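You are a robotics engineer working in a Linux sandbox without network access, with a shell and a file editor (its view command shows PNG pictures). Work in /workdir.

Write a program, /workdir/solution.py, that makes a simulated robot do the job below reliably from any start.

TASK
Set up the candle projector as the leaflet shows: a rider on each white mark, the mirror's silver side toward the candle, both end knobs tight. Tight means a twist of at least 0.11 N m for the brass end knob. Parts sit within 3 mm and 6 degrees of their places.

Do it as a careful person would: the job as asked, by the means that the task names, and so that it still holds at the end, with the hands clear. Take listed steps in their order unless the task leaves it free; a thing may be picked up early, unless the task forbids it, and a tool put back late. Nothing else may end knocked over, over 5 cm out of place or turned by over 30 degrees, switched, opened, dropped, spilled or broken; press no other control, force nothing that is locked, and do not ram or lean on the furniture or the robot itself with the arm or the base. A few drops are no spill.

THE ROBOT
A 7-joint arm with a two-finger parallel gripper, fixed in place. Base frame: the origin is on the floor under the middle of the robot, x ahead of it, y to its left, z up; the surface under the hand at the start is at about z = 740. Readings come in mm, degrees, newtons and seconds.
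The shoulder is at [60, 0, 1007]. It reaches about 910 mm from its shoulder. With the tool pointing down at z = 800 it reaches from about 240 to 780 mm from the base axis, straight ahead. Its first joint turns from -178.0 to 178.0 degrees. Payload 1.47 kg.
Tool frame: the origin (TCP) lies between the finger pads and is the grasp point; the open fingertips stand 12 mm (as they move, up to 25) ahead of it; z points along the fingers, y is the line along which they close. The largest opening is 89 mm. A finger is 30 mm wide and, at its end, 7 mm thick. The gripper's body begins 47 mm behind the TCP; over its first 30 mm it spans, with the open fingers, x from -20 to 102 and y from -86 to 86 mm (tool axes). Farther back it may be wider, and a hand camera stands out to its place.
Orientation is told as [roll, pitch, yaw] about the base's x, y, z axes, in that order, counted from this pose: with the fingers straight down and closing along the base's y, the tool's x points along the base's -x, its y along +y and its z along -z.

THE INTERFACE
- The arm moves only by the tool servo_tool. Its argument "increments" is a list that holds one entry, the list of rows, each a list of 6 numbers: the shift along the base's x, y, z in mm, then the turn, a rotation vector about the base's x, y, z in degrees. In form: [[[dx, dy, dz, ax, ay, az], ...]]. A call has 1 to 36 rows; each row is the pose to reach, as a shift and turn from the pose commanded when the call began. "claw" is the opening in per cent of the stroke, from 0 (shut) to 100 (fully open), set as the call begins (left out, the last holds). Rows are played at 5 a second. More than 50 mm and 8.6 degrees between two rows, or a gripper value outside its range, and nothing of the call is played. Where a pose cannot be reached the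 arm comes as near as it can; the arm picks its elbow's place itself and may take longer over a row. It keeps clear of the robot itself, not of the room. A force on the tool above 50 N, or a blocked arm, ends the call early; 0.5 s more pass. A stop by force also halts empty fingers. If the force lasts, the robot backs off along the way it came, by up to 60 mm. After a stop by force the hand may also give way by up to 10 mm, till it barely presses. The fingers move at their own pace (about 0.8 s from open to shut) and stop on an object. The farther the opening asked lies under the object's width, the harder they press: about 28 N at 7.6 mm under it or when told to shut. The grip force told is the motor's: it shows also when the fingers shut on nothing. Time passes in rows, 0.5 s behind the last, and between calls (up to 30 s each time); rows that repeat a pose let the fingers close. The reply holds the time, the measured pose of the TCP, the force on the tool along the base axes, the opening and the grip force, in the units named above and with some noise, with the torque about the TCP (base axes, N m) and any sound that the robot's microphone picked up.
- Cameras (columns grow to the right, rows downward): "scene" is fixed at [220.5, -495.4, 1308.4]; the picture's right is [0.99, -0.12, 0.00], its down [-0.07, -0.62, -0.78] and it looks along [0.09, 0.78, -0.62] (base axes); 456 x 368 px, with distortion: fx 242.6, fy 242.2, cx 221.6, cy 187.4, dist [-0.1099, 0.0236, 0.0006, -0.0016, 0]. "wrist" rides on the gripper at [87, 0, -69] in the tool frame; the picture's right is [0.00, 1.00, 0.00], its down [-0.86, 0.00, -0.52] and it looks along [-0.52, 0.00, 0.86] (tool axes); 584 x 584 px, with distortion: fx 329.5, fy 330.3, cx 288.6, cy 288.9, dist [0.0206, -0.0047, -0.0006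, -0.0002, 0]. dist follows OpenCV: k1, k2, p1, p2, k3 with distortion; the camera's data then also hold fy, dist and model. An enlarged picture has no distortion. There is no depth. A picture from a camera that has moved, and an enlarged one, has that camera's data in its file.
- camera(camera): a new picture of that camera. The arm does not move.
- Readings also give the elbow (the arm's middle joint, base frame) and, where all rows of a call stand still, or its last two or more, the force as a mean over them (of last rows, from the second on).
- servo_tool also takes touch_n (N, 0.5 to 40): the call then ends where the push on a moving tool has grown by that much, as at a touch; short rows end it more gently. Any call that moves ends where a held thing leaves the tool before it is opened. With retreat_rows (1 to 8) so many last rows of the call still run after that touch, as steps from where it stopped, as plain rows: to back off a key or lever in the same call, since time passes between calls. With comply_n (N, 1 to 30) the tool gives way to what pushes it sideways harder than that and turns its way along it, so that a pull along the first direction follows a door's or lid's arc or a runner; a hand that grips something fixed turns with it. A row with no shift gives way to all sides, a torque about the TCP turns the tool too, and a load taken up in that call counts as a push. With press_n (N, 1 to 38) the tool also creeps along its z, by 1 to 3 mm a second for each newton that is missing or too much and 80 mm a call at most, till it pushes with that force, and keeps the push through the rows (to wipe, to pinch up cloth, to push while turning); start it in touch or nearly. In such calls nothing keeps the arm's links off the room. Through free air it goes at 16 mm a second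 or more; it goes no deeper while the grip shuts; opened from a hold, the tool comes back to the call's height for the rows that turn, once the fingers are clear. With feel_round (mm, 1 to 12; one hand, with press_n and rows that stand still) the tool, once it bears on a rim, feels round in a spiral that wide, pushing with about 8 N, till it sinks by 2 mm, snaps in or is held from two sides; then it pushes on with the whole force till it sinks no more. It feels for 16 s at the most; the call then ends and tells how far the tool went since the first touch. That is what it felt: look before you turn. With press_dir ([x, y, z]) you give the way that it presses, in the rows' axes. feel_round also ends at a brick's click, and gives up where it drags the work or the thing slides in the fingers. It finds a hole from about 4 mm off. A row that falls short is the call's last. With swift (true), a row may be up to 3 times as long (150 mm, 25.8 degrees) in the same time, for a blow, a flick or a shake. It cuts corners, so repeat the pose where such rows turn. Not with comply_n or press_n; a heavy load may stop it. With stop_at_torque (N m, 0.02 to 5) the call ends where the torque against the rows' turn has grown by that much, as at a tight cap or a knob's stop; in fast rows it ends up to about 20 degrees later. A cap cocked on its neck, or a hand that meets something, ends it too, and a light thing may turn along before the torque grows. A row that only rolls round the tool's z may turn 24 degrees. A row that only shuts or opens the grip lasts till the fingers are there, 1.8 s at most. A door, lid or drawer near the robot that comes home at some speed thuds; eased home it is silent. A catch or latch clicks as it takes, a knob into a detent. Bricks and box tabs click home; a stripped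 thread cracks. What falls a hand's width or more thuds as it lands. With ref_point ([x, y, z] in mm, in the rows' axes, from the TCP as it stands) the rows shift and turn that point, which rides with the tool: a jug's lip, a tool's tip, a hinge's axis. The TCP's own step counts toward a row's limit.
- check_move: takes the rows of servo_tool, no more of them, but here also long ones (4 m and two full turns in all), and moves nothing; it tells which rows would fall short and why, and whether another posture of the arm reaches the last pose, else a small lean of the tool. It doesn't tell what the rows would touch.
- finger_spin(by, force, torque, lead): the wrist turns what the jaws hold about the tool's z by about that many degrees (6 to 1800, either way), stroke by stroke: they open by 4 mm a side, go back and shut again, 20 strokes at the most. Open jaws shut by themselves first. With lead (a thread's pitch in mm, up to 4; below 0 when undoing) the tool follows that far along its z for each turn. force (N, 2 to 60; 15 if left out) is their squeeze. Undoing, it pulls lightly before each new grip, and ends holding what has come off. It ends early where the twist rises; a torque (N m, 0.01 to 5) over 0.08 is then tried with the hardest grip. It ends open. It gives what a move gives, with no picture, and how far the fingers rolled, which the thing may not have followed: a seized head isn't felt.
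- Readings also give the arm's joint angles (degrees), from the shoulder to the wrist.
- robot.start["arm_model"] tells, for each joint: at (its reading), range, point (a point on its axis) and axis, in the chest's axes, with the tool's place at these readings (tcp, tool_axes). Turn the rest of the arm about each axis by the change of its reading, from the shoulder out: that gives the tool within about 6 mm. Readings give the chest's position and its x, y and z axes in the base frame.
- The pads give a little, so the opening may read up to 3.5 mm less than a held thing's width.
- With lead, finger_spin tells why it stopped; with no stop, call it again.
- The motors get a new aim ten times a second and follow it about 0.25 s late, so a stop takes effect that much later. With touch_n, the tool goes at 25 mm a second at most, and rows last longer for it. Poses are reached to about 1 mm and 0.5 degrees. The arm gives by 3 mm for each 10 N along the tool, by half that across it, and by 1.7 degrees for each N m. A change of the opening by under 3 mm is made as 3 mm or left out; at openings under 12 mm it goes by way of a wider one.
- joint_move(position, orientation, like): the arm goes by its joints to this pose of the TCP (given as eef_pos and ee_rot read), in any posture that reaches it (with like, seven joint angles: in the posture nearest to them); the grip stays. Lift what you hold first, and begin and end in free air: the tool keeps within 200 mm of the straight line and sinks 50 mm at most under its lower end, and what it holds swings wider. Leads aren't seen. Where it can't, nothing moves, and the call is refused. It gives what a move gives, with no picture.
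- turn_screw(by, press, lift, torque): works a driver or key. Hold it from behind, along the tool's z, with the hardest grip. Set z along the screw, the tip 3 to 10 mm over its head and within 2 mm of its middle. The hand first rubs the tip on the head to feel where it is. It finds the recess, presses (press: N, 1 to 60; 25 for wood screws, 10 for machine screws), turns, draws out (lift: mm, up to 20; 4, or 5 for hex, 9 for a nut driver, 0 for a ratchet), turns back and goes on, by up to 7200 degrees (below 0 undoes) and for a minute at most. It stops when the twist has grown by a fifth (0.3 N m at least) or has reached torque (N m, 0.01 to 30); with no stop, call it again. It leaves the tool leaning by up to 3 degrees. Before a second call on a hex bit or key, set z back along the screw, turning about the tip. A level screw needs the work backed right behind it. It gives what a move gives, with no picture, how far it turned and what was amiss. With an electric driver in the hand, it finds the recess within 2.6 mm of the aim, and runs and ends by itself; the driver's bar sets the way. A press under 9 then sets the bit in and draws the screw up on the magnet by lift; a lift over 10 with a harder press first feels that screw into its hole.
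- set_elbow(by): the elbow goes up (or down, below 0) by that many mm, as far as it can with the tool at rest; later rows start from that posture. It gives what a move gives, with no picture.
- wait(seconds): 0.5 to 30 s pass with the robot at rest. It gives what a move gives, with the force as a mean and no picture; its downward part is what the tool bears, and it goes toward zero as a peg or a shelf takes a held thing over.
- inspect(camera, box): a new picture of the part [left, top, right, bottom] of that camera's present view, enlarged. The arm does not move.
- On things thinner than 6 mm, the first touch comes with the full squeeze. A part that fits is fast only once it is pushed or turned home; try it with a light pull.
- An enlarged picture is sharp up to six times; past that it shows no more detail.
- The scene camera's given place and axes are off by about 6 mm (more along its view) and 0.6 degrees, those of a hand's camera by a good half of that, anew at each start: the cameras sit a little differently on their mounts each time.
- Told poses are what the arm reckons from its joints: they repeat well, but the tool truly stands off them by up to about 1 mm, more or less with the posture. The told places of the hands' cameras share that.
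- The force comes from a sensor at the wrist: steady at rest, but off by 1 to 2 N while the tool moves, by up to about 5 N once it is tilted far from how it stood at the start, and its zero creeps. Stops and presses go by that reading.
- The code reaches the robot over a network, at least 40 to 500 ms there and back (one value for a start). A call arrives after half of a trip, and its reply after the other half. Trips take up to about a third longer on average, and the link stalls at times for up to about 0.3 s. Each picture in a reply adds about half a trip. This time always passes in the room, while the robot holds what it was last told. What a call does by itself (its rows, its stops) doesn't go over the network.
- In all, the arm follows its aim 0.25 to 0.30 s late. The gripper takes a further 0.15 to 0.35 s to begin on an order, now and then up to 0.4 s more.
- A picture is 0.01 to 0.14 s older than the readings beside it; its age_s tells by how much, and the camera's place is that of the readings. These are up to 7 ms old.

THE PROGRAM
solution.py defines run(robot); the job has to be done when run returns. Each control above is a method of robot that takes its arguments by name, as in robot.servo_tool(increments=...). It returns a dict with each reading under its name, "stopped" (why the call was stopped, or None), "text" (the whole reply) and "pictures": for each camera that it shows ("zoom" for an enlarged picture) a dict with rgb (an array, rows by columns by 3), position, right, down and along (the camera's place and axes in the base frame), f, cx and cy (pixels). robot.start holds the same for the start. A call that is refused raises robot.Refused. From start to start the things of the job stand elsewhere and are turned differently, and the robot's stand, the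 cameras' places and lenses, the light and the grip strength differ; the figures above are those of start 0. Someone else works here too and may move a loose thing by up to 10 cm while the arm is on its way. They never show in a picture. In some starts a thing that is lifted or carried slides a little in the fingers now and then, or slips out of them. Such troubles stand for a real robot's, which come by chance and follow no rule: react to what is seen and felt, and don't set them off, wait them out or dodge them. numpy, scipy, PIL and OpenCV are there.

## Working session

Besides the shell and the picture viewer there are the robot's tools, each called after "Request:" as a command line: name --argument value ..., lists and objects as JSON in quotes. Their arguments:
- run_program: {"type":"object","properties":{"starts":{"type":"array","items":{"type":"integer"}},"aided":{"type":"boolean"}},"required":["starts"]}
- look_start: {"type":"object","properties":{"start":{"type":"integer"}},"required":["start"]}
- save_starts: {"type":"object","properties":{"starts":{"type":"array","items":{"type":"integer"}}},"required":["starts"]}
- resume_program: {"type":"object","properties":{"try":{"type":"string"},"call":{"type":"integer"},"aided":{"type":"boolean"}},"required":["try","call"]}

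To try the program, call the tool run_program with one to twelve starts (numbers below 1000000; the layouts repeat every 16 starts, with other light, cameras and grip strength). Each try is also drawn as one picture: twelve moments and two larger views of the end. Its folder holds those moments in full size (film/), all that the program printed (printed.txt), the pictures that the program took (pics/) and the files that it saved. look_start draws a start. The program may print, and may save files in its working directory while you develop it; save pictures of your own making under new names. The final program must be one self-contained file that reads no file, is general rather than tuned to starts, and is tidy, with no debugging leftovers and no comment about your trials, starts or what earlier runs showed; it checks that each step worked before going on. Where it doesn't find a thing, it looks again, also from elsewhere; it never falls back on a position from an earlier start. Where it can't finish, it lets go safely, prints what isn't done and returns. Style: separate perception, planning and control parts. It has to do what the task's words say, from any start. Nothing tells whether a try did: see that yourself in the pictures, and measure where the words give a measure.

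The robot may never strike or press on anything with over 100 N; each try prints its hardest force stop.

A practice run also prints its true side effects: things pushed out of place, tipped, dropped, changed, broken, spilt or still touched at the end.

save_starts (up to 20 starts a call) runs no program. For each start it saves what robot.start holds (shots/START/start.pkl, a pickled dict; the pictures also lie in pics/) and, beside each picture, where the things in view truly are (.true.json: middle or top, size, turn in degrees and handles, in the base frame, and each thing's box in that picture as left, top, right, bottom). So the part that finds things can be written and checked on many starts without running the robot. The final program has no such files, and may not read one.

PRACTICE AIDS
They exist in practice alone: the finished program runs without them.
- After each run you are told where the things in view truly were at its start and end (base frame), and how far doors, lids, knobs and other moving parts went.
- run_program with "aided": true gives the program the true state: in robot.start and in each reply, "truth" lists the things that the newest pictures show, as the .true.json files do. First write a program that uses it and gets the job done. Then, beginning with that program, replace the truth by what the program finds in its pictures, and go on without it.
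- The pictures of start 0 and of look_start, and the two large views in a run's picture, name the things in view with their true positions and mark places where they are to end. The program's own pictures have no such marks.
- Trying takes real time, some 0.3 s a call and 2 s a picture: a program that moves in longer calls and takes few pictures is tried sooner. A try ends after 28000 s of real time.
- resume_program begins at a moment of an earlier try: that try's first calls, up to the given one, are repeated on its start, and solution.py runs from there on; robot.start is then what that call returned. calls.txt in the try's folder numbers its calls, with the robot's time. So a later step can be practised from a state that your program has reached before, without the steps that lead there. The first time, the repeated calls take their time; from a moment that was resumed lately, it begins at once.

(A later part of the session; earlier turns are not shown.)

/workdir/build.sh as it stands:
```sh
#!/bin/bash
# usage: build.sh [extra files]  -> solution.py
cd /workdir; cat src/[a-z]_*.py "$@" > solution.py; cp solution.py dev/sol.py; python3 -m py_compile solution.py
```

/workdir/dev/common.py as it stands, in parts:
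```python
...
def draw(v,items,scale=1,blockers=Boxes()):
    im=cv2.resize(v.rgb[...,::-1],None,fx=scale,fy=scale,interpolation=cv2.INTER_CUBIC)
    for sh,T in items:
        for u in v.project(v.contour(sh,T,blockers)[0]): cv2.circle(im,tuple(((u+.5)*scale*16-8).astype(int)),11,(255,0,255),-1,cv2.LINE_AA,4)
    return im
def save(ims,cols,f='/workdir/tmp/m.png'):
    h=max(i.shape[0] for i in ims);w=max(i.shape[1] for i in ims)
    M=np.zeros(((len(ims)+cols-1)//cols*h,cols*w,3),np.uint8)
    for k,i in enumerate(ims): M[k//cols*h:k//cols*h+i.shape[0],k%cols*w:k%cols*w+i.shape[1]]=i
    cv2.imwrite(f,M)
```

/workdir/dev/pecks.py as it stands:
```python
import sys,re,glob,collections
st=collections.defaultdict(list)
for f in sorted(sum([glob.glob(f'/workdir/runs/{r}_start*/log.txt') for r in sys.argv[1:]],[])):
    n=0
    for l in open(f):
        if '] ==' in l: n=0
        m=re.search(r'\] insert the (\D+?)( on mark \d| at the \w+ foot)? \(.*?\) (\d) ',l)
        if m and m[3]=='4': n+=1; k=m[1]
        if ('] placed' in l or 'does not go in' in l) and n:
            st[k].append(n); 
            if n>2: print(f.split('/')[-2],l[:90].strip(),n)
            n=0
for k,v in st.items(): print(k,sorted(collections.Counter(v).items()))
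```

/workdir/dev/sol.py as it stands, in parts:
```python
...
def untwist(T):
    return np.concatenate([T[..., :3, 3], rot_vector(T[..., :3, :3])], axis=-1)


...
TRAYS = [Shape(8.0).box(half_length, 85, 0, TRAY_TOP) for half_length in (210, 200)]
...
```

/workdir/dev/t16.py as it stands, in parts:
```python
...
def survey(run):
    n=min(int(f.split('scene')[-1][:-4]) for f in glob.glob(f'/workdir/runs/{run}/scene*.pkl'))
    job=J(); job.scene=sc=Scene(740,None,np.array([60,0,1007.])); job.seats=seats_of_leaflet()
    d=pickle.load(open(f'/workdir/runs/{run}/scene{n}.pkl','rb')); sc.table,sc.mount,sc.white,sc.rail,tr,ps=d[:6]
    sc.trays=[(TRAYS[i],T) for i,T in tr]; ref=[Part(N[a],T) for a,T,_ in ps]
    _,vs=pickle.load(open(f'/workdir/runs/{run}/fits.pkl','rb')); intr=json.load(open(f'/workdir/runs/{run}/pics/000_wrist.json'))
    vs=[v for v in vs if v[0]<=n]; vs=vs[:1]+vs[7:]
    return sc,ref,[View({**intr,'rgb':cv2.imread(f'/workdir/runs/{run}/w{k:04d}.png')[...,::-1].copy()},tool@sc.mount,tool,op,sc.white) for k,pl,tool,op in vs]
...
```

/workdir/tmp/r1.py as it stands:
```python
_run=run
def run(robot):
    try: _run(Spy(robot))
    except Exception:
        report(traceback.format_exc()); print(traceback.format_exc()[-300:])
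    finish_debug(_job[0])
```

Request:
run_program --starts '[0,5,10]'

```text
start 0: the program ran to its end; ended at 114 s after 75 calls; force stops 0; side effects: none; picture: runs/031_start0/film.png
truly, at the start (base frame, mm): optical rail middle [608.0, 134.0, 762.0], turned -90.0 degrees; rail rider middle [481.0, 498.0, 780.0], turned -90.0 degrees; rail rider middle [481.0, 428.0, 780.0], turned -90.0 degrees; rail rider middle [481.0, 358.0, 780.0], turned -90.0 degrees; rail rider middle [481.0, 288.0, 780.0], turned -90.0 degrees; rail rider middle [481.0, 218.0, 780.0], turned -90.0 degrees; rail rider middle [481.0, 148.0, 780.0], turned -90.0 degrees; brass candle holder middle [394.0, 263.0, 774.0], turned -90.0 degrees; beeswax stub middle [367.0, 105.0, 761.0], turned 80.0 degrees; slotted holder middle [333.0, 6.0, 766.0], turned -29.0 degrees; blue-backed mirror middle [483.0, -207.0, 781.0], turned -90.0 degrees; slotted holder middle [397.0, -47.0, 774.0], turned -90.0 degrees; green-framed condenser middle [483.0, 33.0, 781.0], turned -90.0 degrees; slotted holder middle [314.0, -108.0, 766.0], turned 98.0 degrees; arrow transparency middle [483.0, -287.0, 781.0], turned -90.0 degrees; slotted holder middle [397.0, -207.0, 774.0], turned -90.0 degrees
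truly, at the end (base frame, mm): optical rail middle [608.0, 134.0, 762.0], turned -90.0 degrees; rail rider middle [481.0, 498.0, 780.0], turned -90.0 degrees; rail rider middle [481.0, 428.0, 780.0], turned -90.0 degrees; rail rider middle [481.0, 358.0, 780.0], turned -90.0 degrees; rail rider middle [481.0, 288.0, 780.0], turned -90.0 degrees; rail rider middle [481.0, 218.0, 780.0], turned -90.0 degrees; rail rider middle [481.0, 148.0, 780.0], turned -90.0 degrees; brass candle holder middle [394.0, 263.0, 774.0], turned -90.0 degrees; beeswax stub middle [367.0, 105.0, 761.0], turned 80.0 degrees; slotted holder middle [333.0, 6.0, 766.0], turned -29.0 degrees; blue-backed mirror middle [483.0, -207.0, 781.0], turned -90.0 degrees; slotted holder middle [397.0, -47.0, 774.0], turned -90.0 degrees; green-framed condenser middle [483.0, 33.0, 781.0], turned -90.0 degrees; slotted holder middle [314.0, -108.0, 766.0], turned 98.0 degrees; arrow transparency middle [483.0, -287.0, 781.0], turned -90.0 degrees; slotted holder middle [397.0, -207.0, 774.0], turned -90.0 degrees
Not done: the knob at the red foot, the knob at the black foot, the rider on mark 1, the rider on mark 2, the rider on mark 3, the rider on mark 4, the rider on mark 5, the rider on mark 6, the slotted holder on mark 1, the candle holder on mark 2, the slotted holder on mark 3, the slotted holder on mark 4, the slotted holder on mark 5, the slotted holder on mark 6, the mirror, the candle, the green condenser, the arrow slide, the red objective, the white screen.

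start 5: the program ran to its end; ended at 121 s after 75 calls; force stops 0; side effects: none; picture: runs/031_start5/film.png
truly, at the start (base frame, mm): optical rail middle [608.0, 121.0, 762.0], turned -92.0 degrees; rail rider middle [473.0, 531.0, 780.0], turned -95.0 degrees; rail rider middle [467.0, 461.0, 780.0], turned -95.0 degrees; rail rider middle [461.0, 391.0, 780.0], turned -95.0 degrees; rail rider middle [455.0, 322.0, 780.0], turned -95.0 degrees; rail rider middle [450.0, 252.0, 780.0], turned -95.0 degrees; rail rider middle [444.0, 182.0, 780.0], turned -95.0 degrees; brass candle holder middle [367.0, 304.0, 774.0], turned -95.0 degrees; beeswax stub middle [359.0, 214.0, 768.0], turned -95.0 degrees; slotted holder middle [332.0, 102.0, 766.0], turned 61.0 degrees; blue-backed mirror middle [483.0, -157.0, 781.0], turned -90.0 degrees; slotted holder middle [397.0, 3.0, 774.0], turned -90.0 degrees; green-framed condenser middle [483.0, 83.0, 781.0], turned -90.0 degrees; slotted holder middle [310.0, -183.0, 766.0], turned 77.0 degrees; arrow transparency middle [483.0, -237.0, 781.0], turned -90.0 degrees; slotted holder middle [307.0, -92.0, 766.0], turned 172.0 degrees
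truly, at the end (base frame, mm): optical rail middle [608.0, 121.0, 762.0], turned -92.0 degrees; rail rider middle [473.0, 531.0, 780.0], turned -95.0 degrees; rail rider middle [467.0, 461.0, 780.0], turned -95.0 degrees; rail rider middle [461.0, 391.0, 780.0], turned -95.0 degrees; rail rider middle [455.0, 322.0, 780.0], turned -95.0 degrees; rail rider middle [450.0, 252.0, 780.0], turned -95.0 degrees; rail rider middle [444.0, 182.0, 780.0], turned -95.0 degrees; brass candle holder middle [367.0, 304.0, 774.0], turned -95.0 degrees; beeswax stub middle [359.0, 214.0, 768.0], turned -95.0 degrees; slotted holder middle [332.0, 102.0, 766.0], turned 61.0 degrees; blue-backed mirror middle [483.0, -157.0, 781.0], turned -90.0 degrees; slotted holder middle [397.0, 3.0, 774.0], turned -90.0 degrees; green-framed condenser middle [483.0, 83.0, 781.0], turned -90.0 degrees; slotted holder middle [310.0, -183.0, 766.0], turned 77.0 degrees; arrow transparency middle [483.0, -237.0, 781.0], turned -90.0 degrees; slotted holder middle [307.0, -92.0, 766.0], turned 172.0 degrees
Not done: the knob at the red foot, the knob at the black foot, the rider on mark 1, the rider on mark 2, the rider on mark 3, the rider on mark 4, the rider on mark 5, the rider on mark 6, the slotted holder on mark 1, the candle holder on mark 2, the slotted holder on mark 3, the slotted holder on mark 4, the slotted holder on mark 5, the slotted holder on mark 6, the mirror, the candle, the green condenser, the arrow slide, the red objective, the white screen.

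start 10: the program ran to its end; ended at 130 s after 73 calls; force stops 0; side effects: none; picture: runs/031_start10/film.png
truly, at the start (base frame, mm): optical rail middle [397.0, 606.0, 762.0], turned -45.0 degrees; rail rider middle [35.0, 796.0, 780.0], turned -45.0 degrees; rail rider middle [84.0, 747.0, 780.0], turned -45.0 degrees; rail rider middle [134.0, 698.0, 780.0], turned -45.0 degrees; rail rider middle [184.0, 649.0, 780.0], turned -45.0 degrees; rail rider middle [234.0, 600.0, 780.0], turned -45.0 degrees; rail rider middle [284.0, 550.0, 780.0], turned -45.0 degrees; brass candle holder middle [107.0, 528.0, 766.0], turned 140.0 degrees; beeswax stub middle [205.0, 506.0, 768.0], turned -45.0 degrees; slotted holder middle [293.0, 410.0, 774.0], turned -45.0 degrees; blue-backed mirror middle [523.0, 301.0, 781.0], turned -45.0 degrees; slotted holder middle [349.0, 354.0, 774.0], turned -45.0 degrees; green-framed condenser middle [353.0, 471.0, 781.0], turned -45.0 degrees; slotted holder middle [473.0, 113.0, 766.0], turned -114.0 degrees; arrow transparency middle [580.0, 245.0, 781.0], turned -45.0 degrees; slotted holder middle [633.0, 325.0, 766.0], turned 142.0 degrees
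truly, at the end (base frame, mm): optical rail middle [397.0, 606.0, 762.0], turned -45.0 degrees; rail rider middle [35.0, 796.0, 780.0], turned -45.0 degrees; rail rider middle [84.0, 747.0, 780.0], turned -45.0 degrees; rail rider middle [134.0, 698.0, 780.0], turned -45.0 degrees; rail rider middle [184.0, 649.0, 780.0], turned -45.0 degrees; rail rider middle [234.0, 600.0, 780.0], turned -45.0 degrees; rail rider middle [284.0, 550.0, 780.0], turned -45.0 degrees; brass candle holder middle [107.0, 528.0, 766.0], turned 140.0 degrees; beeswax stub middle [205.0, 506.0, 768.0], turned -45.0 degrees; slotted holder middle [293.0, 410.0, 774.0], turned -45.0 degrees; blue-backed mirror middle [523.0, 301.0, 781.0], turned -45.0 degrees; slotted holder middle [349.0, 354.0, 774.0], turned -45.0 degrees; green-framed condenser middle [353.0, 471.0, 781.0], turned -45.0 degrees; slotted holder middle [473.0, 113.0, 766.0], turned -114.0 degrees; arrow transparency middle [580.0, 245.0, 781.0], turned -45.0 degrees; slotted holder middle [633.0, 325.0, 766.0], turned 142.0 degrees
Not done: the knob at the red foot, the knob at the black foot, the rider on mark 1, the rider on mark 2, the rider on mark 3, the rider on mark 4, the rider on mark 5, the rider on mark 6, the slotted holder on mark 1, the candle holder on mark 2, the slotted holder on mark 3, the slotted holder on mark 4, the slotted holder on mark 5, the slotted holder on mark 6, the mirror, the candle, the green condenser, the arrow slide, the red objective, the white screen.
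```

```bash
cd /workdir; for s in 0 5 10; do grep -E "glimpse|survey|TROUBLE" runs/031_start$s/log.txt | uniq | head -6; done; ./build.sh tmp/dbg.py tmp/r1.py; rm -rf tmp/src_032; cp -r src tmp/src_032
```

```text
[0 0s] skipped the first glimpse
[4 3s] glimpse False
[5 3s] glimpse True
[73 80s] survey [] [607.42 133.62 739.96   0.04  -0.01 -90.04]
[0 0s] skipped the first glimpse
[4 3s] glimpse False
[5 3s] glimpse True
[73 86s] survey [] [607.65 121.81 740.24   0.01  -0.03 -91.72]
[0 0s] skipped the first glimpse
[3 5s] glimpse False
[4 5s] glimpse True
[70 96s] survey ['end knob', 'end knob', 'rider', 'rider', 'rider'] [396.63 606.02 740.14   0.06   0.05 -44.99]
```

Request:
run_program --starts '[100,101,102,103,104,105,106,107,108,109]'

```text
start 100: the program ran to its end; ended at 1393 s after 725 calls; force stops 0; side effects: none; picture: runs/032_start100/film.png
truly, at the start (base frame, mm): optical rail middle [629.0, 12.0, 762.0], turned -91.0 degrees; rail rider middle [481.0, 448.0, 780.0], turned -90.0 degrees; rail rider middle [481.0, 378.0, 780.0], turned -90.0 degrees; rail rider middle [481.0, 308.0, 780.0], turned -90.0 degrees; rail rider middle [481.0, 238.0, 780.0], turned -90.0 degrees; rail rider middle [481.0, 168.0, 780.0], turned -90.0 degrees; rail rider middle [481.0, 98.0, 780.0], turned -90.0 degrees; brass candle holder middle [394.0, 213.0, 774.0], turned -90.0 degrees; beeswax stub middle [344.0, 144.0, 761.0], turned -75.0 degrees; slotted holder middle [330.0, -2.0, 766.0], turned 57.0 degrees; blue-backed mirror middle [483.0, -257.0, 781.0], turned -90.0 degrees; slotted holder middle [397.0, -97.0, 774.0], turned -90.0 degrees; green-framed condenser middle [483.0, -17.0, 781.0], turned -90.0 degrees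; slotted holder middle [302.0, -194.0, 766.0], turned 85.0 degrees; arrow transparency middle [483.0, -337.0, 781.0], turned -90.0 degrees; slotted holder middle [346.0, -273.0, 766.0], turned 88.0 degrees
truly, at the end (base frame, mm): optical rail middle [629.0, 12.0, 762.0], turned -91.0 degrees; rail rider middle [626.0, -168.0, 778.0], turned 89.0 degrees; rail rider middle [628.0, -96.0, 778.0], turned -91.0 degrees; rail rider middle [629.0, -24.0, 778.0], turned 89.0 degrees; rail rider middle [630.0, 48.0, 778.0], turned -91.0 degrees; rail rider middle [632.0, 192.0, 778.0], turned -91.0 degrees; rail rider middle [631.0, 120.0, 778.0], turned -91.0 degrees; brass candle holder middle [632.0, 121.0, 804.0], turned -1.0 degrees; beeswax stub middle [632.0, 121.0, 839.0], turned -61.0 degrees; slotted holder middle [632.0, 192.0, 804.0], turned 89.0 degrees; blue-backed mirror middle [633.0, 193.0, 853.0], turned -91.0 degrees; slotted holder middle [630.0, 48.0, 804.0], turned 90.0 degrees; green-framed condenser middle [631.0, 47.0, 853.0], turned 90.0 degrees; slotted holder middle [629.0, -24.0, 804.0], turned -92.0 degrees; arrow transparency middle [629.0, -24.0, 853.0], turned 88.0 degrees; slotted holder middle [628.0, -96.0, 804.0], turned 89.0 degrees
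The projector is set up.

start 101: the program ran to its end; ended at 1382 s after 743 calls; force stops 0; side effects: none; picture: runs/032_start101/film.png
truly, at the start (base frame, mm): optical rail middle [608.0, 121.0, 762.0], turned -92.0 degrees; rail rider middle [473.0, 531.0, 780.0], turned -95.0 degrees; rail rider middle [467.0, 461.0, 780.0], turned -95.0 degrees; rail rider middle [461.0, 391.0, 780.0], turned -95.0 degrees; rail rider middle [455.0, 322.0, 780.0], turned -95.0 degrees; rail rider middle [450.0, 252.0, 780.0], turned -95.0 degrees; rail rider middle [444.0, 182.0, 780.0], turned -95.0 degrees; brass candle holder middle [367.0, 304.0, 774.0], turned -95.0 degrees; beeswax stub middle [359.0, 214.0, 768.0], turned -95.0 degrees; slotted holder middle [332.0, 102.0, 766.0], turned 61.0 degrees; blue-backed mirror middle [483.0, -157.0, 781.0], turned -90.0 degrees; slotted holder middle [397.0, 3.0, 774.0], turned -90.0 degrees; green-framed condenser middle [483.0, 83.0, 781.0], turned -90.0 degrees; slotted holder middle [310.0, -183.0, 766.0], turned 77.0 degrees; arrow transparency middle [483.0, -237.0, 781.0], turned -90.0 degrees; slotted holder middle [307.0, -92.0, 766.0], turned 172.0 degrees
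truly, at the end (base frame, mm): optical rail middle [608.0, 121.0, 762.0], turned -92.0 degrees; rail rider middle [602.0, -59.0, 778.0], turned -91.0 degrees; rail rider middle [604.0, 14.0, 778.0], turned -92.0 degrees; rail rider middle [607.0, 85.0, 778.0], turned 88.0 degrees; rail rider middle [613.0, 301.0, 778.0], turned -92.0 degrees; rail rider middle [611.0, 230.0, 778.0], turned -92.0 degrees; rail rider middle [609.0, 158.0, 778.0], turned -92.0 degrees; brass candle holder middle [612.0, 230.0, 804.0], turned -92.0 degrees; beeswax stub middle [612.0, 230.0, 839.0], turned -82.0 degrees; slotted holder middle [613.0, 301.0, 804.0], turned 88.0 degrees; blue-backed mirror middle [614.0, 301.0, 853.0], turned -92.0 degrees; slotted holder middle [609.0, 158.0, 804.0], turned 89.0 degrees; green-framed condenser middle [610.0, 159.0, 853.0], turned 89.0 degrees; slotted holder middle [604.0, 14.0, 804.0], turned -92.0 degrees; arrow transparency middle [607.0, 85.0, 853.0], turned 88.0 degrees; slotted holder middle [607.0, 85.0, 804.0], turned -92.0 degrees
Setback: the rider slipped out of the fingers.
Setback: the fingers met something near the slotted holder.
The projector is set up.

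start 102: the program ran to its end; ended at 1694 s after 737 calls; force stops 0; side effects: none; picture: runs/032_start102/film.png
truly, at the start (base frame, mm): optical rail middle [361.0, 571.0, 762.0], turned -45.0 degrees; rail rider middle [-17.0, 754.0, 780.0], turned -43.0 degrees; rail rider middle [34.0, 706.0, 780.0], turned -43.0 degrees; rail rider middle [85.0, 658.0, 780.0], turned -43.0 degrees; rail rider middle [136.0, 610.0, 780.0], turned -43.0 degrees; rail rider middle [187.0, 562.0, 780.0], turned -43.0 degrees; rail rider middle [237.0, 514.0, 780.0], turned -43.0 degrees; brass candle holder middle [94.0, 529.0, 774.0], turned -43.0 degrees; beeswax stub middle [57.0, 458.0, 748.0], turned 120.0 degrees; slotted holder middle [221.0, 318.0, 766.0], turned 46.0 degrees; blue-backed mirror middle [488.0, 266.0, 781.0], turned -45.0 degrees; slotted holder middle [314.0, 318.0, 774.0], turned -45.0 degrees; green-framed condenser middle [318.0, 436.0, 781.0], turned -45.0 degrees; slotted holder middle [324.0, 173.0, 766.0], turned 87.0 degrees; arrow transparency middle [544.0, 209.0, 781.0], turned -45.0 degrees; slotted holder middle [598.0, 307.0, 766.0], turned -61.0 degrees
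truly, at the end (base frame, mm): optical rail middle [361.0, 570.0, 762.0], turned -45.0 degrees; rail rider middle [489.0, 443.0, 778.0], turned 135.0 degrees; rail rider middle [438.0, 494.0, 778.0], turned 135.0 degrees; rail rider middle [386.0, 545.0, 778.0], turned 135.0 degrees; rail rider middle [235.0, 698.0, 778.0], turned 135.0 degrees; rail rider middle [285.0, 647.0, 778.0], turned -46.0 degrees; rail rider middle [336.0, 595.0, 778.0], turned -45.0 degrees; brass candle holder middle [285.0, 647.0, 804.0], turned 134.0 degrees; beeswax stub middle [285.0, 647.0, 839.0], turned 33.0 degrees; slotted holder middle [235.0, 698.0, 804.0], turned -45.0 degrees; blue-backed mirror middle [235.0, 699.0, 853.0], turned -45.0 degrees; slotted holder middle [337.0, 596.0, 804.0], turned -45.0 degrees; green-framed condenser middle [337.0, 596.0, 853.0], turned 135.0 degrees; slotted holder middle [438.0, 493.0, 804.0], turned 134.0 degrees; arrow transparency middle [386.0, 545.0, 853.0], turned -45.0 degrees; slotted holder middle [386.0, 545.0, 804.0], turned -45.0 degrees
The projector is set up.

start 103: the program ran to its end; ended at 1574 s after 739 calls; force stops 0; side effects: none; picture: runs/032_start103/film.png
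truly, at the start (base frame, mm): optical rail middle [598.0, 153.0, 762.0], turned -90.0 degrees; rail rider middle [481.0, 548.0, 780.0], turned -90.0 degrees; rail rider middle [481.0, 478.0, 780.0], turned -90.0 degrees; rail rider middle [481.0, 408.0, 780.0], turned -90.0 degrees; rail rider middle [481.0, 338.0, 780.0], turned -90.0 degrees; rail rider middle [481.0, 268.0, 780.0], turned -90.0 degrees; rail rider middle [481.0, 198.0, 780.0], turned -90.0 degrees; brass candle holder middle [394.0, 313.0, 774.0], turned -90.0 degrees; beeswax stub middle [387.0, 146.0, 761.0], turned -117.0 degrees; slotted holder middle [347.0, 64.0, 766.0], turned -33.0 degrees; blue-backed mirror middle [483.0, -157.0, 781.0], turned -90.0 degrees; slotted holder middle [343.0, 3.0, 766.0], turned 114.0 degrees; green-framed condenser middle [483.0, 83.0, 781.0], turned -90.0 degrees; slotted holder middle [322.0, -77.0, 766.0], turned -170.0 degrees; arrow transparency middle [483.0, -237.0, 781.0], turned -90.0 degrees; slotted holder middle [578.0, -209.0, 766.0], turned -73.0 degrees
truly, at the end (base frame, mm): optical rail middle [597.0, 152.0, 762.0], turned -90.0 degrees; rail rider middle [596.0, -27.0, 778.0], turned -90.0 degrees; rail rider middle [596.0, 44.0, 778.0], turned -90.0 degrees; rail rider middle [597.0, 116.0, 778.0], turned 90.0 degrees; rail rider middle [598.0, 333.0, 778.0], turned -91.0 degrees; rail rider middle [598.0, 260.0, 778.0], turned -91.0 degrees; rail rider middle [598.0, 189.0, 778.0], turned -90.0 degrees; brass candle holder middle [598.0, 260.0, 804.0], turned -1.0 degrees; slotted holder middle [598.0, 332.0, 804.0], turned 90.0 degrees; blue-backed mirror middle [599.0, 333.0, 853.0], turned -90.0 degrees; slotted holder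 middle [598.0, 189.0, 804.0], turned -90.0 degrees; green-framed condenser middle [598.0, 190.0, 853.0], turned 90.0 degrees; slotted holder middle [596.0, 44.0, 804.0], turned -90.0 degrees; arrow transparency middle [597.0, 116.0, 853.0], turned 90.0 degrees; slotted holder middle [597.0, 116.0, 804.0], turned 90.0 degrees; red-framed objective middle [596.0, 44.0, 853.0], turned -90.0 degrees
Setback: the candle holder slipped out of the fingers.
The projector is set up.

start 104: the program ran to its end; ended at 1423 s after 740 calls; force stops 0; side effects: none; picture: runs/032_start104/film.png
truly, at the start (base frame, mm): optical rail middle [609.0, 148.0, 762.0], turned -90.0 degrees; rail rider middle [481.0, 548.0, 780.0], turned -90.0 degrees; rail rider middle [481.0, 478.0, 780.0], turned -90.0 degrees; rail rider middle [481.0, 408.0, 780.0], turned -90.0 degrees; rail rider middle [481.0, 338.0, 780.0], turned -90.0 degrees; rail rider middle [481.0, 268.0, 780.0], turned -90.0 degrees; rail rider middle [481.0, 198.0, 780.0], turned -90.0 degrees; brass candle holder middle [394.0, 313.0, 774.0], turned -90.0 degrees; beeswax stub middle [343.0, 170.0, 761.0], turned -1.0 degrees; slotted holder middle [431.0, 88.0, 774.0], turned -102.0 degrees; blue-backed mirror middle [465.0, -165.0, 781.0], turned -102.0 degrees; slotted holder middle [415.0, 10.0, 774.0], turned -102.0 degrees; green-framed condenser middle [515.0, 70.0, 781.0], turned -102.0 degrees; slotted holder middle [287.0, -168.0, 749.0], turned 159.0 degrees; arrow transparency middle [449.0, -243.0, 781.0], turned -102.0 degrees; slotted holder middle [310.0, -35.0, 749.0], turned 160.0 degrees
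truly, at the end (base frame, mm): optical rail middle [609.0, 147.0, 762.0], turned -90.0 degrees; rail rider middle [609.0, -33.0, 778.0], turned 90.0 degrees; rail rider middle [609.0, 39.0, 778.0], turned 90.0 degrees; rail rider middle [609.0, 111.0, 778.0], turned 90.0 degrees; rail rider middle [609.0, 327.0, 778.0], turned 90.0 degrees; rail rider middle [609.0, 256.0, 778.0], turned 90.0 degrees; rail rider middle [609.0, 183.0, 778.0], turned 90.0 degrees; brass candle holder middle [610.0, 256.0, 804.0], turned -91.0 degrees; beeswax stub middle [610.0, 257.0, 839.0], turned 45.0 degrees; slotted holder middle [610.0, 110.0, 804.0], turned 90.0 degrees; blue-backed mirror middle [609.0, 328.0, 853.0], turned -90.0 degrees; slotted holder middle [609.0, 39.0, 804.0], turned -90.0 degrees; green-framed condenser middle [608.0, 184.0, 853.0], turned 90.0 degrees; slotted holder middle [608.0, 183.0, 804.0], turned 90.0 degrees; arrow transparency middle [610.0, 110.0, 853.0], turned -90.0 degrees; slotted holder middle [609.0, 327.0, 804.0], turned 90.0 degrees
The projector is set up.

start 105: the program ran to its end; ended at 1519 s after 735 calls; force stops 0; side effects: none; picture: runs/032_start105/film.png
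truly, at the start (base frame, mm): optical rail middle [609.0, 248.0, 762.0], turned -90.0 degrees; rail rider middle [481.0, 648.0, 780.0], turned -90.0 degrees; rail rider middle [481.0, 578.0, 780.0], turned -90.0 degrees; rail rider middle [481.0, 508.0, 780.0], turned -90.0 degrees; rail rider middle [481.0, 438.0, 780.0], turned -90.0 degrees; rail rider middle [481.0, 368.0, 780.0], turned -90.0 degrees; rail rider middle [481.0, 298.0, 780.0], turned -90.0 degrees; brass candle holder middle [394.0, 413.0, 774.0], turned -90.0 degrees; beeswax stub middle [335.0, 370.0, 761.0], turned 73.0 degrees; slotted holder middle [397.0, 183.0, 774.0], turned -90.0 degrees; blue-backed mirror middle [483.0, -57.0, 781.0], turned -90.0 degrees; slotted holder middle [397.0, 103.0, 774.0], turned -90.0 degrees; green-framed condenser middle [483.0, 183.0, 781.0], turned -90.0 degrees; slotted holder middle [314.0, -47.0, 766.0], turned -2.0 degrees; arrow transparency middle [483.0, -137.0, 781.0], turned -90.0 degrees; slotted holder middle [562.0, -116.0, 766.0], turned -11.0 degrees
truly, at the end (base frame, mm): optical rail middle [609.0, 248.0, 762.0], turned -90.0 degrees; rail rider middle [609.0, 68.0, 778.0], turned 90.0 degrees; rail rider middle [609.0, 140.0, 778.0], turned -90.0 degrees; rail rider middle [609.0, 212.0, 778.0], turned 90.0 degrees; rail rider middle [610.0, 429.0, 778.0], turned 90.0 degrees; rail rider middle [609.0, 356.0, 778.0], turned 90.0 degrees; rail rider middle [609.0, 284.0, 778.0], turned 90.0 degrees; brass candle holder middle [609.0, 356.0, 804.0], turned 180.0 degrees; beeswax stub middle [609.0, 356.0, 839.0], turned -31.0 degrees; slotted holder middle [610.0, 429.0, 804.0], turned 90.0 degrees; blue-backed mirror middle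 [610.0, 429.0, 853.0], turned -90.0 degrees; slotted holder middle [610.0, 284.0, 804.0], turned 90.0 degrees; green-framed condenser middle [610.0, 284.0, 853.0], turned 90.0 degrees; slotted holder middle [609.0, 140.0, 804.0], turned 90.0 degrees; arrow transparency middle [610.0, 212.0, 853.0], turned 90.0 degrees; slotted holder middle [609.0, 212.0, 804.0], turned 90.0 degrees
Setback: the rider is not where it was.
The projector is set up.

start 106: the program ran to its end; ended at 1435 s after 740 calls; force stops 0; side effects: none; picture: runs/032_start106/film.png
truly, at the start (base frame, mm): optical rail middle [397.0, 606.0, 762.0], turned -45.0 degrees; rail rider middle [35.0, 796.0, 780.0], turned -45.0 degrees; rail rider middle [84.0, 747.0, 780.0], turned -45.0 degrees; rail rider middle [134.0, 698.0, 780.0], turned -45.0 degrees; rail rider middle [184.0, 649.0, 780.0], turned -45.0 degrees; rail rider middle [234.0, 600.0, 780.0], turned -45.0 degrees; rail rider middle [284.0, 550.0, 780.0], turned -45.0 degrees; brass candle holder middle [107.0, 528.0, 766.0], turned 140.0 degrees; beeswax stub middle [205.0, 506.0, 768.0], turned -45.0 degrees; slotted holder middle [293.0, 410.0, 774.0], turned -45.0 degrees; blue-backed mirror middle [523.0, 301.0, 781.0], turned -45.0 degrees; slotted holder middle [349.0, 354.0, 774.0], turned -45.0 degrees; green-framed condenser middle [353.0, 471.0, 781.0], turned -45.0 degrees; slotted holder middle [473.0, 113.0, 766.0], turned -114.0 degrees; arrow transparency middle [580.0, 245.0, 781.0], turned -45.0 degrees; slotted holder middle [633.0, 325.0, 766.0], turned 142.0 degrees
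truly, at the end (base frame, mm): optical rail middle [397.0, 606.0, 762.0], turned -45.0 degrees; rail rider middle [524.0, 478.0, 778.0], turned -45.0 degrees; rail rider middle [472.0, 530.0, 778.0], turned -45.0 degrees; rail rider middle [421.0, 581.0, 778.0], turned -45.0 degrees; rail rider middle [269.0, 734.0, 778.0], turned -45.0 degrees; rail rider middle [320.0, 682.0, 778.0], turned -45.0 degrees; rail rider middle [371.0, 631.0, 778.0], turned 135.0 degrees; brass candle holder middle [321.0, 682.0, 804.0], turned 136.0 degrees; beeswax stub middle [321.0, 682.0, 839.0], turned -45.0 degrees; slotted holder middle [270.0, 734.0, 804.0], turned 135.0 degrees; blue-backed mirror middle [270.0, 734.0, 853.0], turned -45.0 degrees; slotted holder middle [370.0, 631.0, 804.0], turned 135.0 degrees; green-framed condenser middle [371.0, 631.0, 853.0], turned 135.0 degrees; slotted holder middle [524.0, 478.0, 804.0], turned 135.0 degrees; arrow transparency middle [421.0, 581.0, 853.0], turned -45.0 degrees; slotted holder middle [472.0, 530.0, 804.0], turned -45.0 degrees
Setback: the rider is not where it was.
The projector is set up.

start 107: the program ran to its end; ended at 1561 s after 733 calls; force stops 0; side effects: none; picture: runs/032_start107/film.png
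truly, at the start (base frame, mm): optical rail middle [609.0, 98.0, 762.0], turned -90.0 degrees; rail rider middle [486.0, 493.0, 780.0], turned -89.0 degrees; rail rider middle [487.0, 423.0, 780.0], turned -89.0 degrees; rail rider middle [488.0, 353.0, 780.0], turned -89.0 degrees; rail rider middle [490.0, 283.0, 780.0], turned -89.0 degrees; rail rider middle [491.0, 213.0, 780.0], turned -89.0 degrees; rail rider middle [492.0, 143.0, 780.0], turned -89.0 degrees; brass candle holder middle [403.0, 256.0, 774.0], turned -89.0 degrees; beeswax stub middle [333.0, 219.0, 761.0], turned 10.0 degrees; slotted holder middle [330.0, 129.0, 766.0], turned -3.0 degrees; blue-backed mirror middle [483.0, -207.0, 781.0], turned -90.0 degrees; slotted holder middle [397.0, -47.0, 774.0], turned -90.0 degrees; green-framed condenser middle [483.0, 33.0, 781.0], turned -90.0 degrees; slotted holder middle [562.0, -259.0, 766.0], turned -124.0 degrees; arrow transparency middle [483.0, -287.0, 781.0], turned -90.0 degrees; slotted holder middle [327.0, -290.0, 749.0], turned -125.0 degrees
truly, at the end (base frame, mm): optical rail middle [609.0, 97.0, 762.0], turned -90.0 degrees; rail rider middle [609.0, -82.0, 778.0], turned -90.0 degrees; rail rider middle [609.0, -11.0, 778.0], turned -90.0 degrees; rail rider middle [609.0, 61.0, 778.0], turned -90.0 degrees; rail rider middle [609.0, 278.0, 778.0], turned -90.0 degrees; rail rider middle [608.0, 206.0, 778.0], turned -90.0 degrees; rail rider middle [608.0, 133.0, 778.0], turned -90.0 degrees; brass candle holder middle [608.0, 206.0, 804.0], turned 0.0 degrees; beeswax stub middle [608.0, 206.0, 839.0], turned -80.0 degrees; slotted holder middle [609.0, 61.0, 804.0], turned 90.0 degrees; blue-backed mirror middle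 [610.0, 279.0, 853.0], turned -91.0 degrees; slotted holder middle [609.0, 134.0, 804.0], turned -90.0 degrees; green-framed condenser middle [609.0, 134.0, 853.0], turned -90.0 degrees; slotted holder middle [609.0, -11.0, 804.0], turned -90.0 degrees; arrow transparency middle [610.0, 61.0, 853.0], turned -90.0 degrees; slotted holder middle [610.0, 278.0, 804.0], turned 89.0 degrees
Setback: the rider is not where it was.
The projector is set up.

start 108: the program ran to its end; ended at 1530 s after 739 calls; force stops 0; side effects: none; picture: runs/032_start108/film.png
truly, at the start (base frame, mm): optical rail middle [658.0, 198.0, 762.0], turned -90.0 degrees; rail rider middle [531.0, 598.0, 780.0], turned -90.0 degrees; rail rider middle [531.0, 528.0, 780.0], turned -90.0 degrees; rail rider middle [531.0, 458.0, 780.0], turned -90.0 degrees; rail rider middle [531.0, 388.0, 780.0], turned -90.0 degrees; rail rider middle [531.0, 318.0, 780.0], turned -90.0 degrees; rail rider middle [531.0, 248.0, 780.0], turned -90.0 degrees; brass candle holder middle [444.0, 363.0, 774.0], turned -90.0 degrees; beeswax stub middle [396.0, 266.0, 761.0], turned 25.0 degrees; slotted holder middle [361.0, 161.0, 749.0], turned -3.0 degrees; blue-backed mirror middle [533.0, -107.0, 781.0], turned -90.0 degrees; slotted holder middle [447.0, 53.0, 774.0], turned -90.0 degrees; green-framed condenser middle [533.0, 133.0, 781.0], turned -90.0 degrees; slotted holder middle [351.0, -11.0, 766.0], turned -103.0 degrees; arrow transparency middle [533.0, -187.0, 781.0], turned -90.0 degrees; slotted holder middle [447.0, -107.0, 774.0], turned -90.0 degrees
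truly, at the end (base frame, mm): optical rail middle [658.0, 198.0, 762.0], turned -90.0 degrees; rail rider middle [658.0, 18.0, 778.0], turned 90.0 degrees; rail rider middle [658.0, 90.0, 778.0], turned 90.0 degrees; rail rider middle [658.0, 162.0, 778.0], turned 90.0 degrees; rail rider middle [658.0, 234.0, 778.0], turned 89.0 degrees; rail rider middle [660.0, 379.0, 778.0], turned 90.0 degrees; rail rider middle [658.0, 306.0, 778.0], turned 90.0 degrees; brass candle holder middle [658.0, 307.0, 804.0], turned 90.0 degrees; beeswax stub middle [659.0, 307.0, 839.0], turned 54.0 degrees; slotted holder middle [660.0, 379.0, 804.0], turned -90.0 degrees; blue-backed mirror middle [660.0, 380.0, 853.0], turned -90.0 degrees; slotted holder middle [658.0, 233.0, 804.0], turned -91.0 degrees; green-framed condenser middle [659.0, 233.0, 853.0], turned 89.0 degrees; slotted holder middle [658.0, 90.0, 804.0], turned 89.0 degrees; arrow transparency middle [659.0, 161.0, 853.0], turned -91.0 degrees; slotted holder middle [659.0, 161.0, 804.0], turned 89.0 degrees
Setback: the rider is not where it was.
The projector is set up.

start 109: the program ran to its end; ended at 1732 s after 717 calls; force stops 0; side effects: none; picture: runs/032_start109/film.png
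truly, at the start (base frame, mm): optical rail middle [609.0, 98.0, 762.0], turned -90.0 degrees; rail rider middle [485.0, 483.0, 780.0], turned -89.0 degrees; rail rider middle [486.0, 413.0, 780.0], turned -89.0 degrees; rail rider middle [487.0, 343.0, 780.0], turned -89.0 degrees; rail rider middle [488.0, 273.0, 780.0], turned -89.0 degrees; rail rider middle [490.0, 203.0, 780.0], turned -89.0 degrees; rail rider middle [491.0, 133.0, 780.0], turned -89.0 degrees; brass candle holder middle [402.0, 247.0, 774.0], turned -89.0 degrees; beeswax stub middle [345.0, 167.0, 761.0], turned 165.0 degrees; slotted holder middle [386.0, 31.0, 774.0], turned -87.0 degrees; blue-backed mirror middle [484.0, -204.0, 781.0], turned -87.0 degrees; slotted holder middle [390.0, -49.0, 774.0], turned -87.0 degrees; green-framed condenser middle [471.0, 35.0, 781.0], turned -87.0 degrees; slotted holder middle [334.0, -140.0, 766.0], turned -129.0 degrees; arrow transparency middle [489.0, -284.0, 781.0], turned -87.0 degrees; slotted holder middle [398.0, -209.0, 774.0], turned -87.0 degrees
truly, at the end (base frame, mm): optical rail middle [609.0, 98.0, 762.0], turned -90.0 degrees; rail rider middle [609.0, -82.0, 778.0], turned 90.0 degrees; rail rider middle [609.0, -10.0, 778.0], turned 90.0 degrees; rail rider middle [609.0, 62.0, 778.0], turned 90.0 degrees; rail rider middle [609.0, 278.0, 778.0], turned 90.0 degrees; rail rider middle [608.0, 206.0, 778.0], turned 90.0 degrees; rail rider middle [609.0, 134.0, 778.0], turned 90.0 degrees; brass candle holder middle [608.0, 207.0, 804.0], turned 90.0 degrees; slotted holder middle [609.0, 278.0, 804.0], turned 90.0 degrees; blue-backed mirror middle [610.0, 279.0, 853.0], turned -90.0 degrees; slotted holder middle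 [609.0, 134.0, 804.0], turned 90.0 degrees; green-framed condenser middle [610.0, 135.0, 853.0], turned 90.0 degrees; slotted holder middle [609.0, 62.0, 804.0], turned 90.0 degrees; arrow transparency middle [609.0, 62.0, 853.0], turned 90.0 degrees; slotted holder middle [609.0, -10.0, 804.0], turned 90.0 degrees; red-framed objective middle [610.0, -10.0, 853.0], turned 90.0 degrees
The projector is set up.
```

```bash
cd /workdir; python dev/pecks.py 032; for s in 100 101 102 103 104 105 106 107 108 109; do echo "$s $(grep -E 'survey' runs/032_start$s/log.txt | cut -c1-100) $(grep cpu runs/032_start$s/log.txt)"; done; ls runs/032_start103/film; python - <<'E'
import cv2,numpy as np
im=[cv2.imread(f'/workdir/runs/032_start{s}/film.png') for s in (103,109)]
print(im[0].shape)
E
```

```text
knob [(1, 20)]
rider [(1, 60)]
slotted holder [(1, 50)]
candle holder [(1, 10)]
mirror [(1, 10)]
candle [(1, 10)]
green condenser [(1, 10)]
arrow slide [(1, 10)]
red objective [(1, 10)]
white screen [(1, 10)]
100 [68 73s] survey [] [628.68  12.66 740.54   0.01  -0.01 -90.81] [725 1393s] cpu 149.17 mem 242
101 [68 79s] survey [] [607.92 119.89 741.38   0.03  -0.03 -91.92] [743 1382s] cpu 139.2 mem 244
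102 [67 104s] survey [] [361.03 570.73 740.25   0.05   0.03 -44.95] [736 1694s] cpu 142.38 mem 244
103 [68 95s] survey [] [597.62 152.55 740.15   0.01  -0.04 -90.25] [739 1574s] cpu 134.1 mem 244
104 [68 77s] survey [] [608.78 148.84 740.91   0.07   0.03 -89.89] [740 1423s] cpu 139.25 mem 242
105 [67 86s] survey [] [609.28 248.36 741.56   0.1    0.05 -90.01] [735 1518s] cpu 115.24 mem 242
106 [66 77s] survey [] [396.71 606.03 740.14   0.03   0.05 -45.01] [740 1435s] cpu 136.52 mem 244
107 [68 93s] survey [] [609.11  97.9  740.46   0.02  -0.04 -90.03] [733 1561s] cpu 142.21 mem 244
108 [67 87s] survey [] [659.17 197.26 741.29   0.11   0.06 -90.3 ] [739 1530s] cpu 117.22 mem 244
109 [68 108s] survey [] [608.74  97.63 740.44   0.02   0.01 -90.05] [717 1732s] cpu 125.88 mem 242
00_0s.png
01_37s.png
02_82s.png
03_160s.png
04_232s.png
05_372s.png
06_524s.png
07_811s.png
08_949s.png
09_1115s.png
10_1373s.png
11_1574s.png
(1000, 1280, 3)
```

View /workdir/runs/032_start103/film.png

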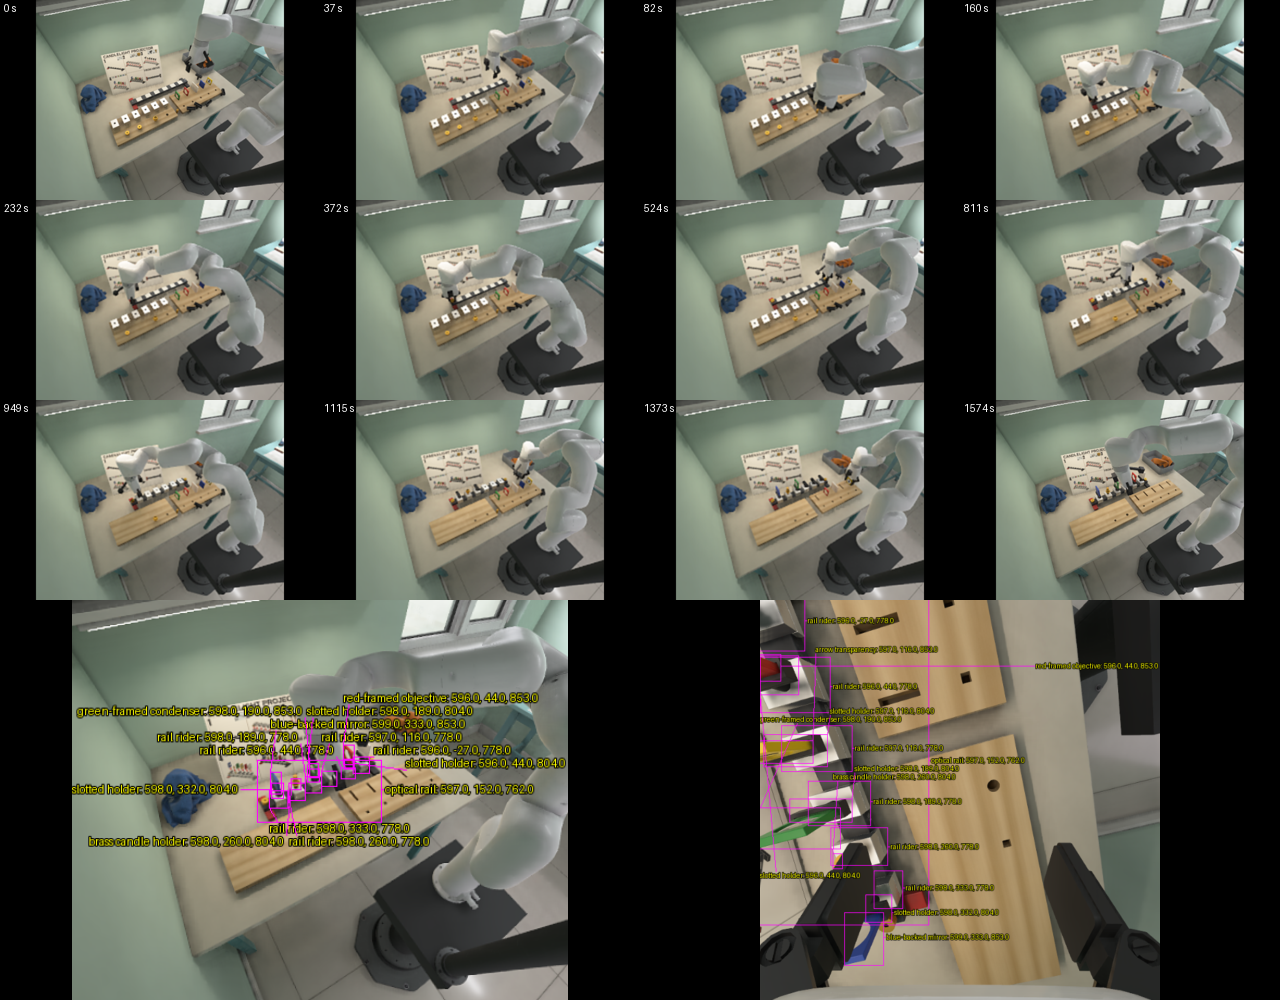

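```bash
cd /workdir; cat > dev/ends.py <<'E'
import sys,glob,cv2,numpy as np
rows=[]
for d in sys.argv[1:]:
    fs=sorted(glob.glob(f'/workdir/runs/{d}/pics/*_zoom.png'),key=lambda f:int(f.split('/')[-1].split('_')[0]))[-9:]
    ims=[cv2.resize(cv2.imread(f),(200,200),interpolation=cv2.INTER_AREA) for f in fs]
    cv2.putText(ims[0],d,(3,14),0,.5,(0,0,0),3); cv2.putText(ims[0],d,(3,14),0,.5,(0,255,255),1)
    rows.append(np.hstack(ims))
cv2.imwrite('/workdir/tmp/m.png',np.vstack(rows))
E
python dev/ends.py 032_start103 032_start109 032_start102; sed -n '/survey/q;p' runs/031_start10/log.txt | head; cat runs/031_start10/calls.txt | awk '{print $4}' | uniq -c | wc -l; ls runs/031_start10/w*.png | wc -l;  ls runs/032_start106/w*.png | head -20 | wc -l; cat dev/t16.py
```

```text
[0 0s] skipped the first glimpse
[3 5s] glimpse False
[4 5s] glimpse True
71
18
20
from rec import *
import sol
if "EM" in os.environ: import em
def survey(run):
    n=min(int(f.split('scene')[-1][:-4]) for f in glob.glob(f'/workdir/runs/{run}/scene*.pkl'))
    job=J(); job.scene=sc=Scene(740,None,np.array([60,0,1007.])); job.seats=seats_of_leaflet()
    d=pickle.load(open(f'/workdir/runs/{run}/scene{n}.pkl','rb')); sc.table,sc.mount,sc.white,sc.rail,tr,ps=d[:6]
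    sc.trays=[(TRAYS[i],T) for i,T in tr]; ref=[Part(N[a],T) for a,T,_ in ps]
    _,vs=pickle.load(open(f'/workdir/runs/{run}/fits.pkl','rb')); intr=json.load(open(f'/workdir/runs/{run}/pics/000_wrist.json'))
    vs=[v for v in vs if v[0]<=n]; vs=vs[:1]+vs[7:]
    return sc,ref,[View({**intr,'rgb':cv2.imread(f'/workdir/runs/{run}/w{k:04d}.png')[...,::-1].copy()},tool@sc.mount,tool,op,sc.white) for k,pl,tool,op in vs]
def evaluate(run):
    sc,ref,V=survey(run); S=Search(sc,V); out=[]; conf=S.confirm; log=[]
    def c(kind,T,*a): r=conf(kind,T,*a); log.append(r); return r
    S.confirm=c; t=time.time()
    for kind,n in KIT.items():
        ps=[Part(kind) for _ in range(n)]; sc.parts+=ps; log.clear()
        S.find(ps,islice(S.resting(kind,kind.rests[:2 if kind in(HOLDER,CANDLE) else 1],sc.region()),n+24))
        good=[conf(kind,p.pose)[0] if 0 else max([s for s,T in log if T is p.pose]) for p in ps if p.pose is not None]
        bad=sum(p.pose is None or min(norm(p.middle-q.middle) for q in ref if q.kind is kind and q.pose is not None)>3 for p in ps)
        false=[s for s,T in log if min(norm(apply(T,kind.shape.middle)-q.middle) for q in ref if q.kind is kind and q.pose is not None)>15]
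        out.append(f"{kind.name[:3]} {min(good,default=0):.2f}"+(f"/{max(false):.2f}" if false else '')+'!'*int(bad))
    print(run[4:],'g%.1f'%V[2].grain,*out,'%.0fs'%(time.time()-t),flush=True)
if __name__=='__main__':
    for r in sys.argv[1:]: evaluate(r)
```

View /workdir/tmp/m.png

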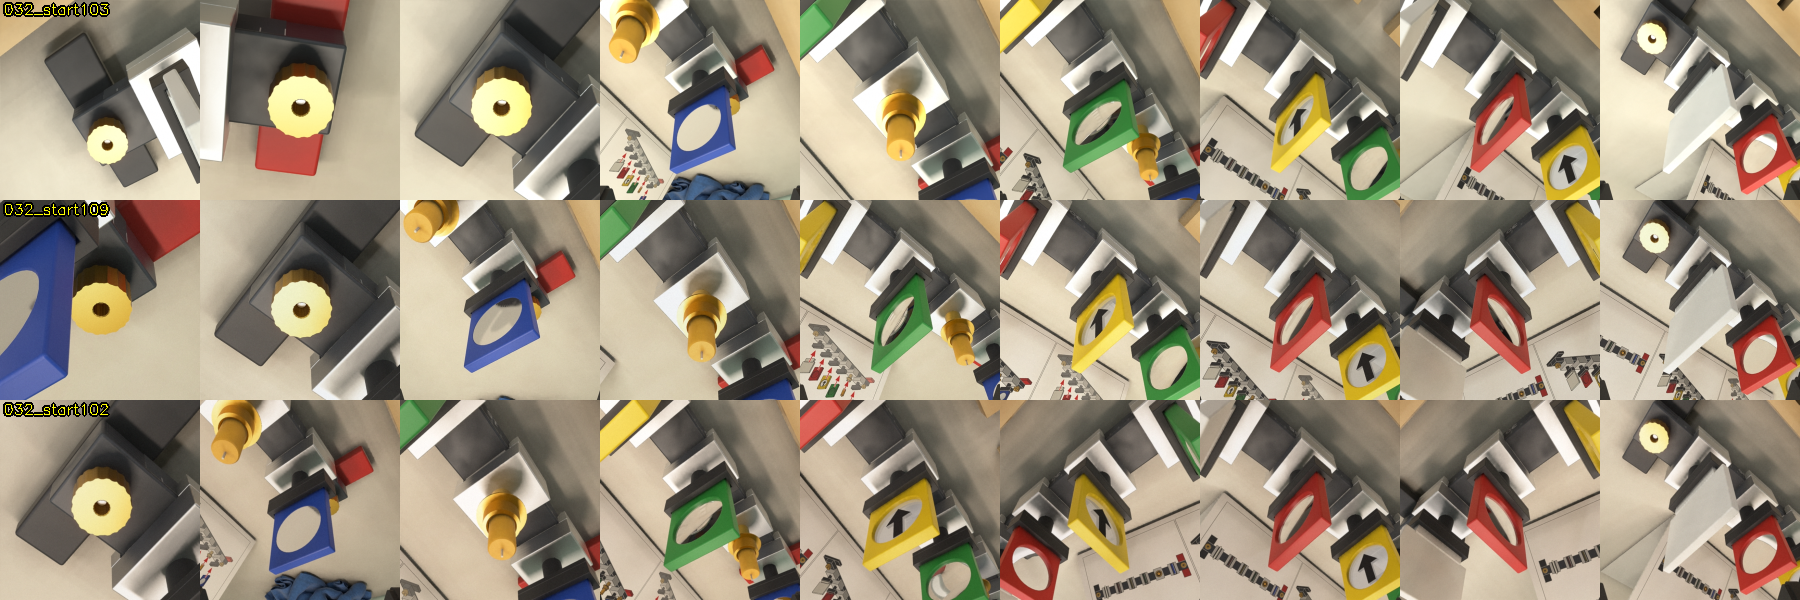

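```bash
cd /workdir/tmp/scratch; export OMP_NUM_THREADS=1 OPENBLAS_NUM_THREADS=1; cat > /workdir/dev/t25.py <<'E'
from t16 import *
run=sys.argv[1]
n=min(int(f.split('scene')[-1][:-4]) for f in glob.glob(f'/workdir/runs/{run}/scene*.pkl'))
sc,ref,V=survey(run)
print(sc.white,[(TRAYS.index(a),untwist(T)) for a,T in sc.trays])
ims=[cv2.resize(draw(v,sc.trays+[(p.kind.shape,p.pose) for p in ref if p.pose is not None]),(380,380),interpolation=cv2.INTER_AREA) for v in V[-10:]]
save(ims,5)
E
QUIET=1 python /workdir/dev/t25.py 031_start10
```

```text
[253.05 254.67 252.67] [(1, array([436.22, 327.64, 739.99,   0.01,  -0.02, 134.96])), (1, array([293.6 , 475.81, 740.08,  -0.01,   0.01, 133.51]))]
```

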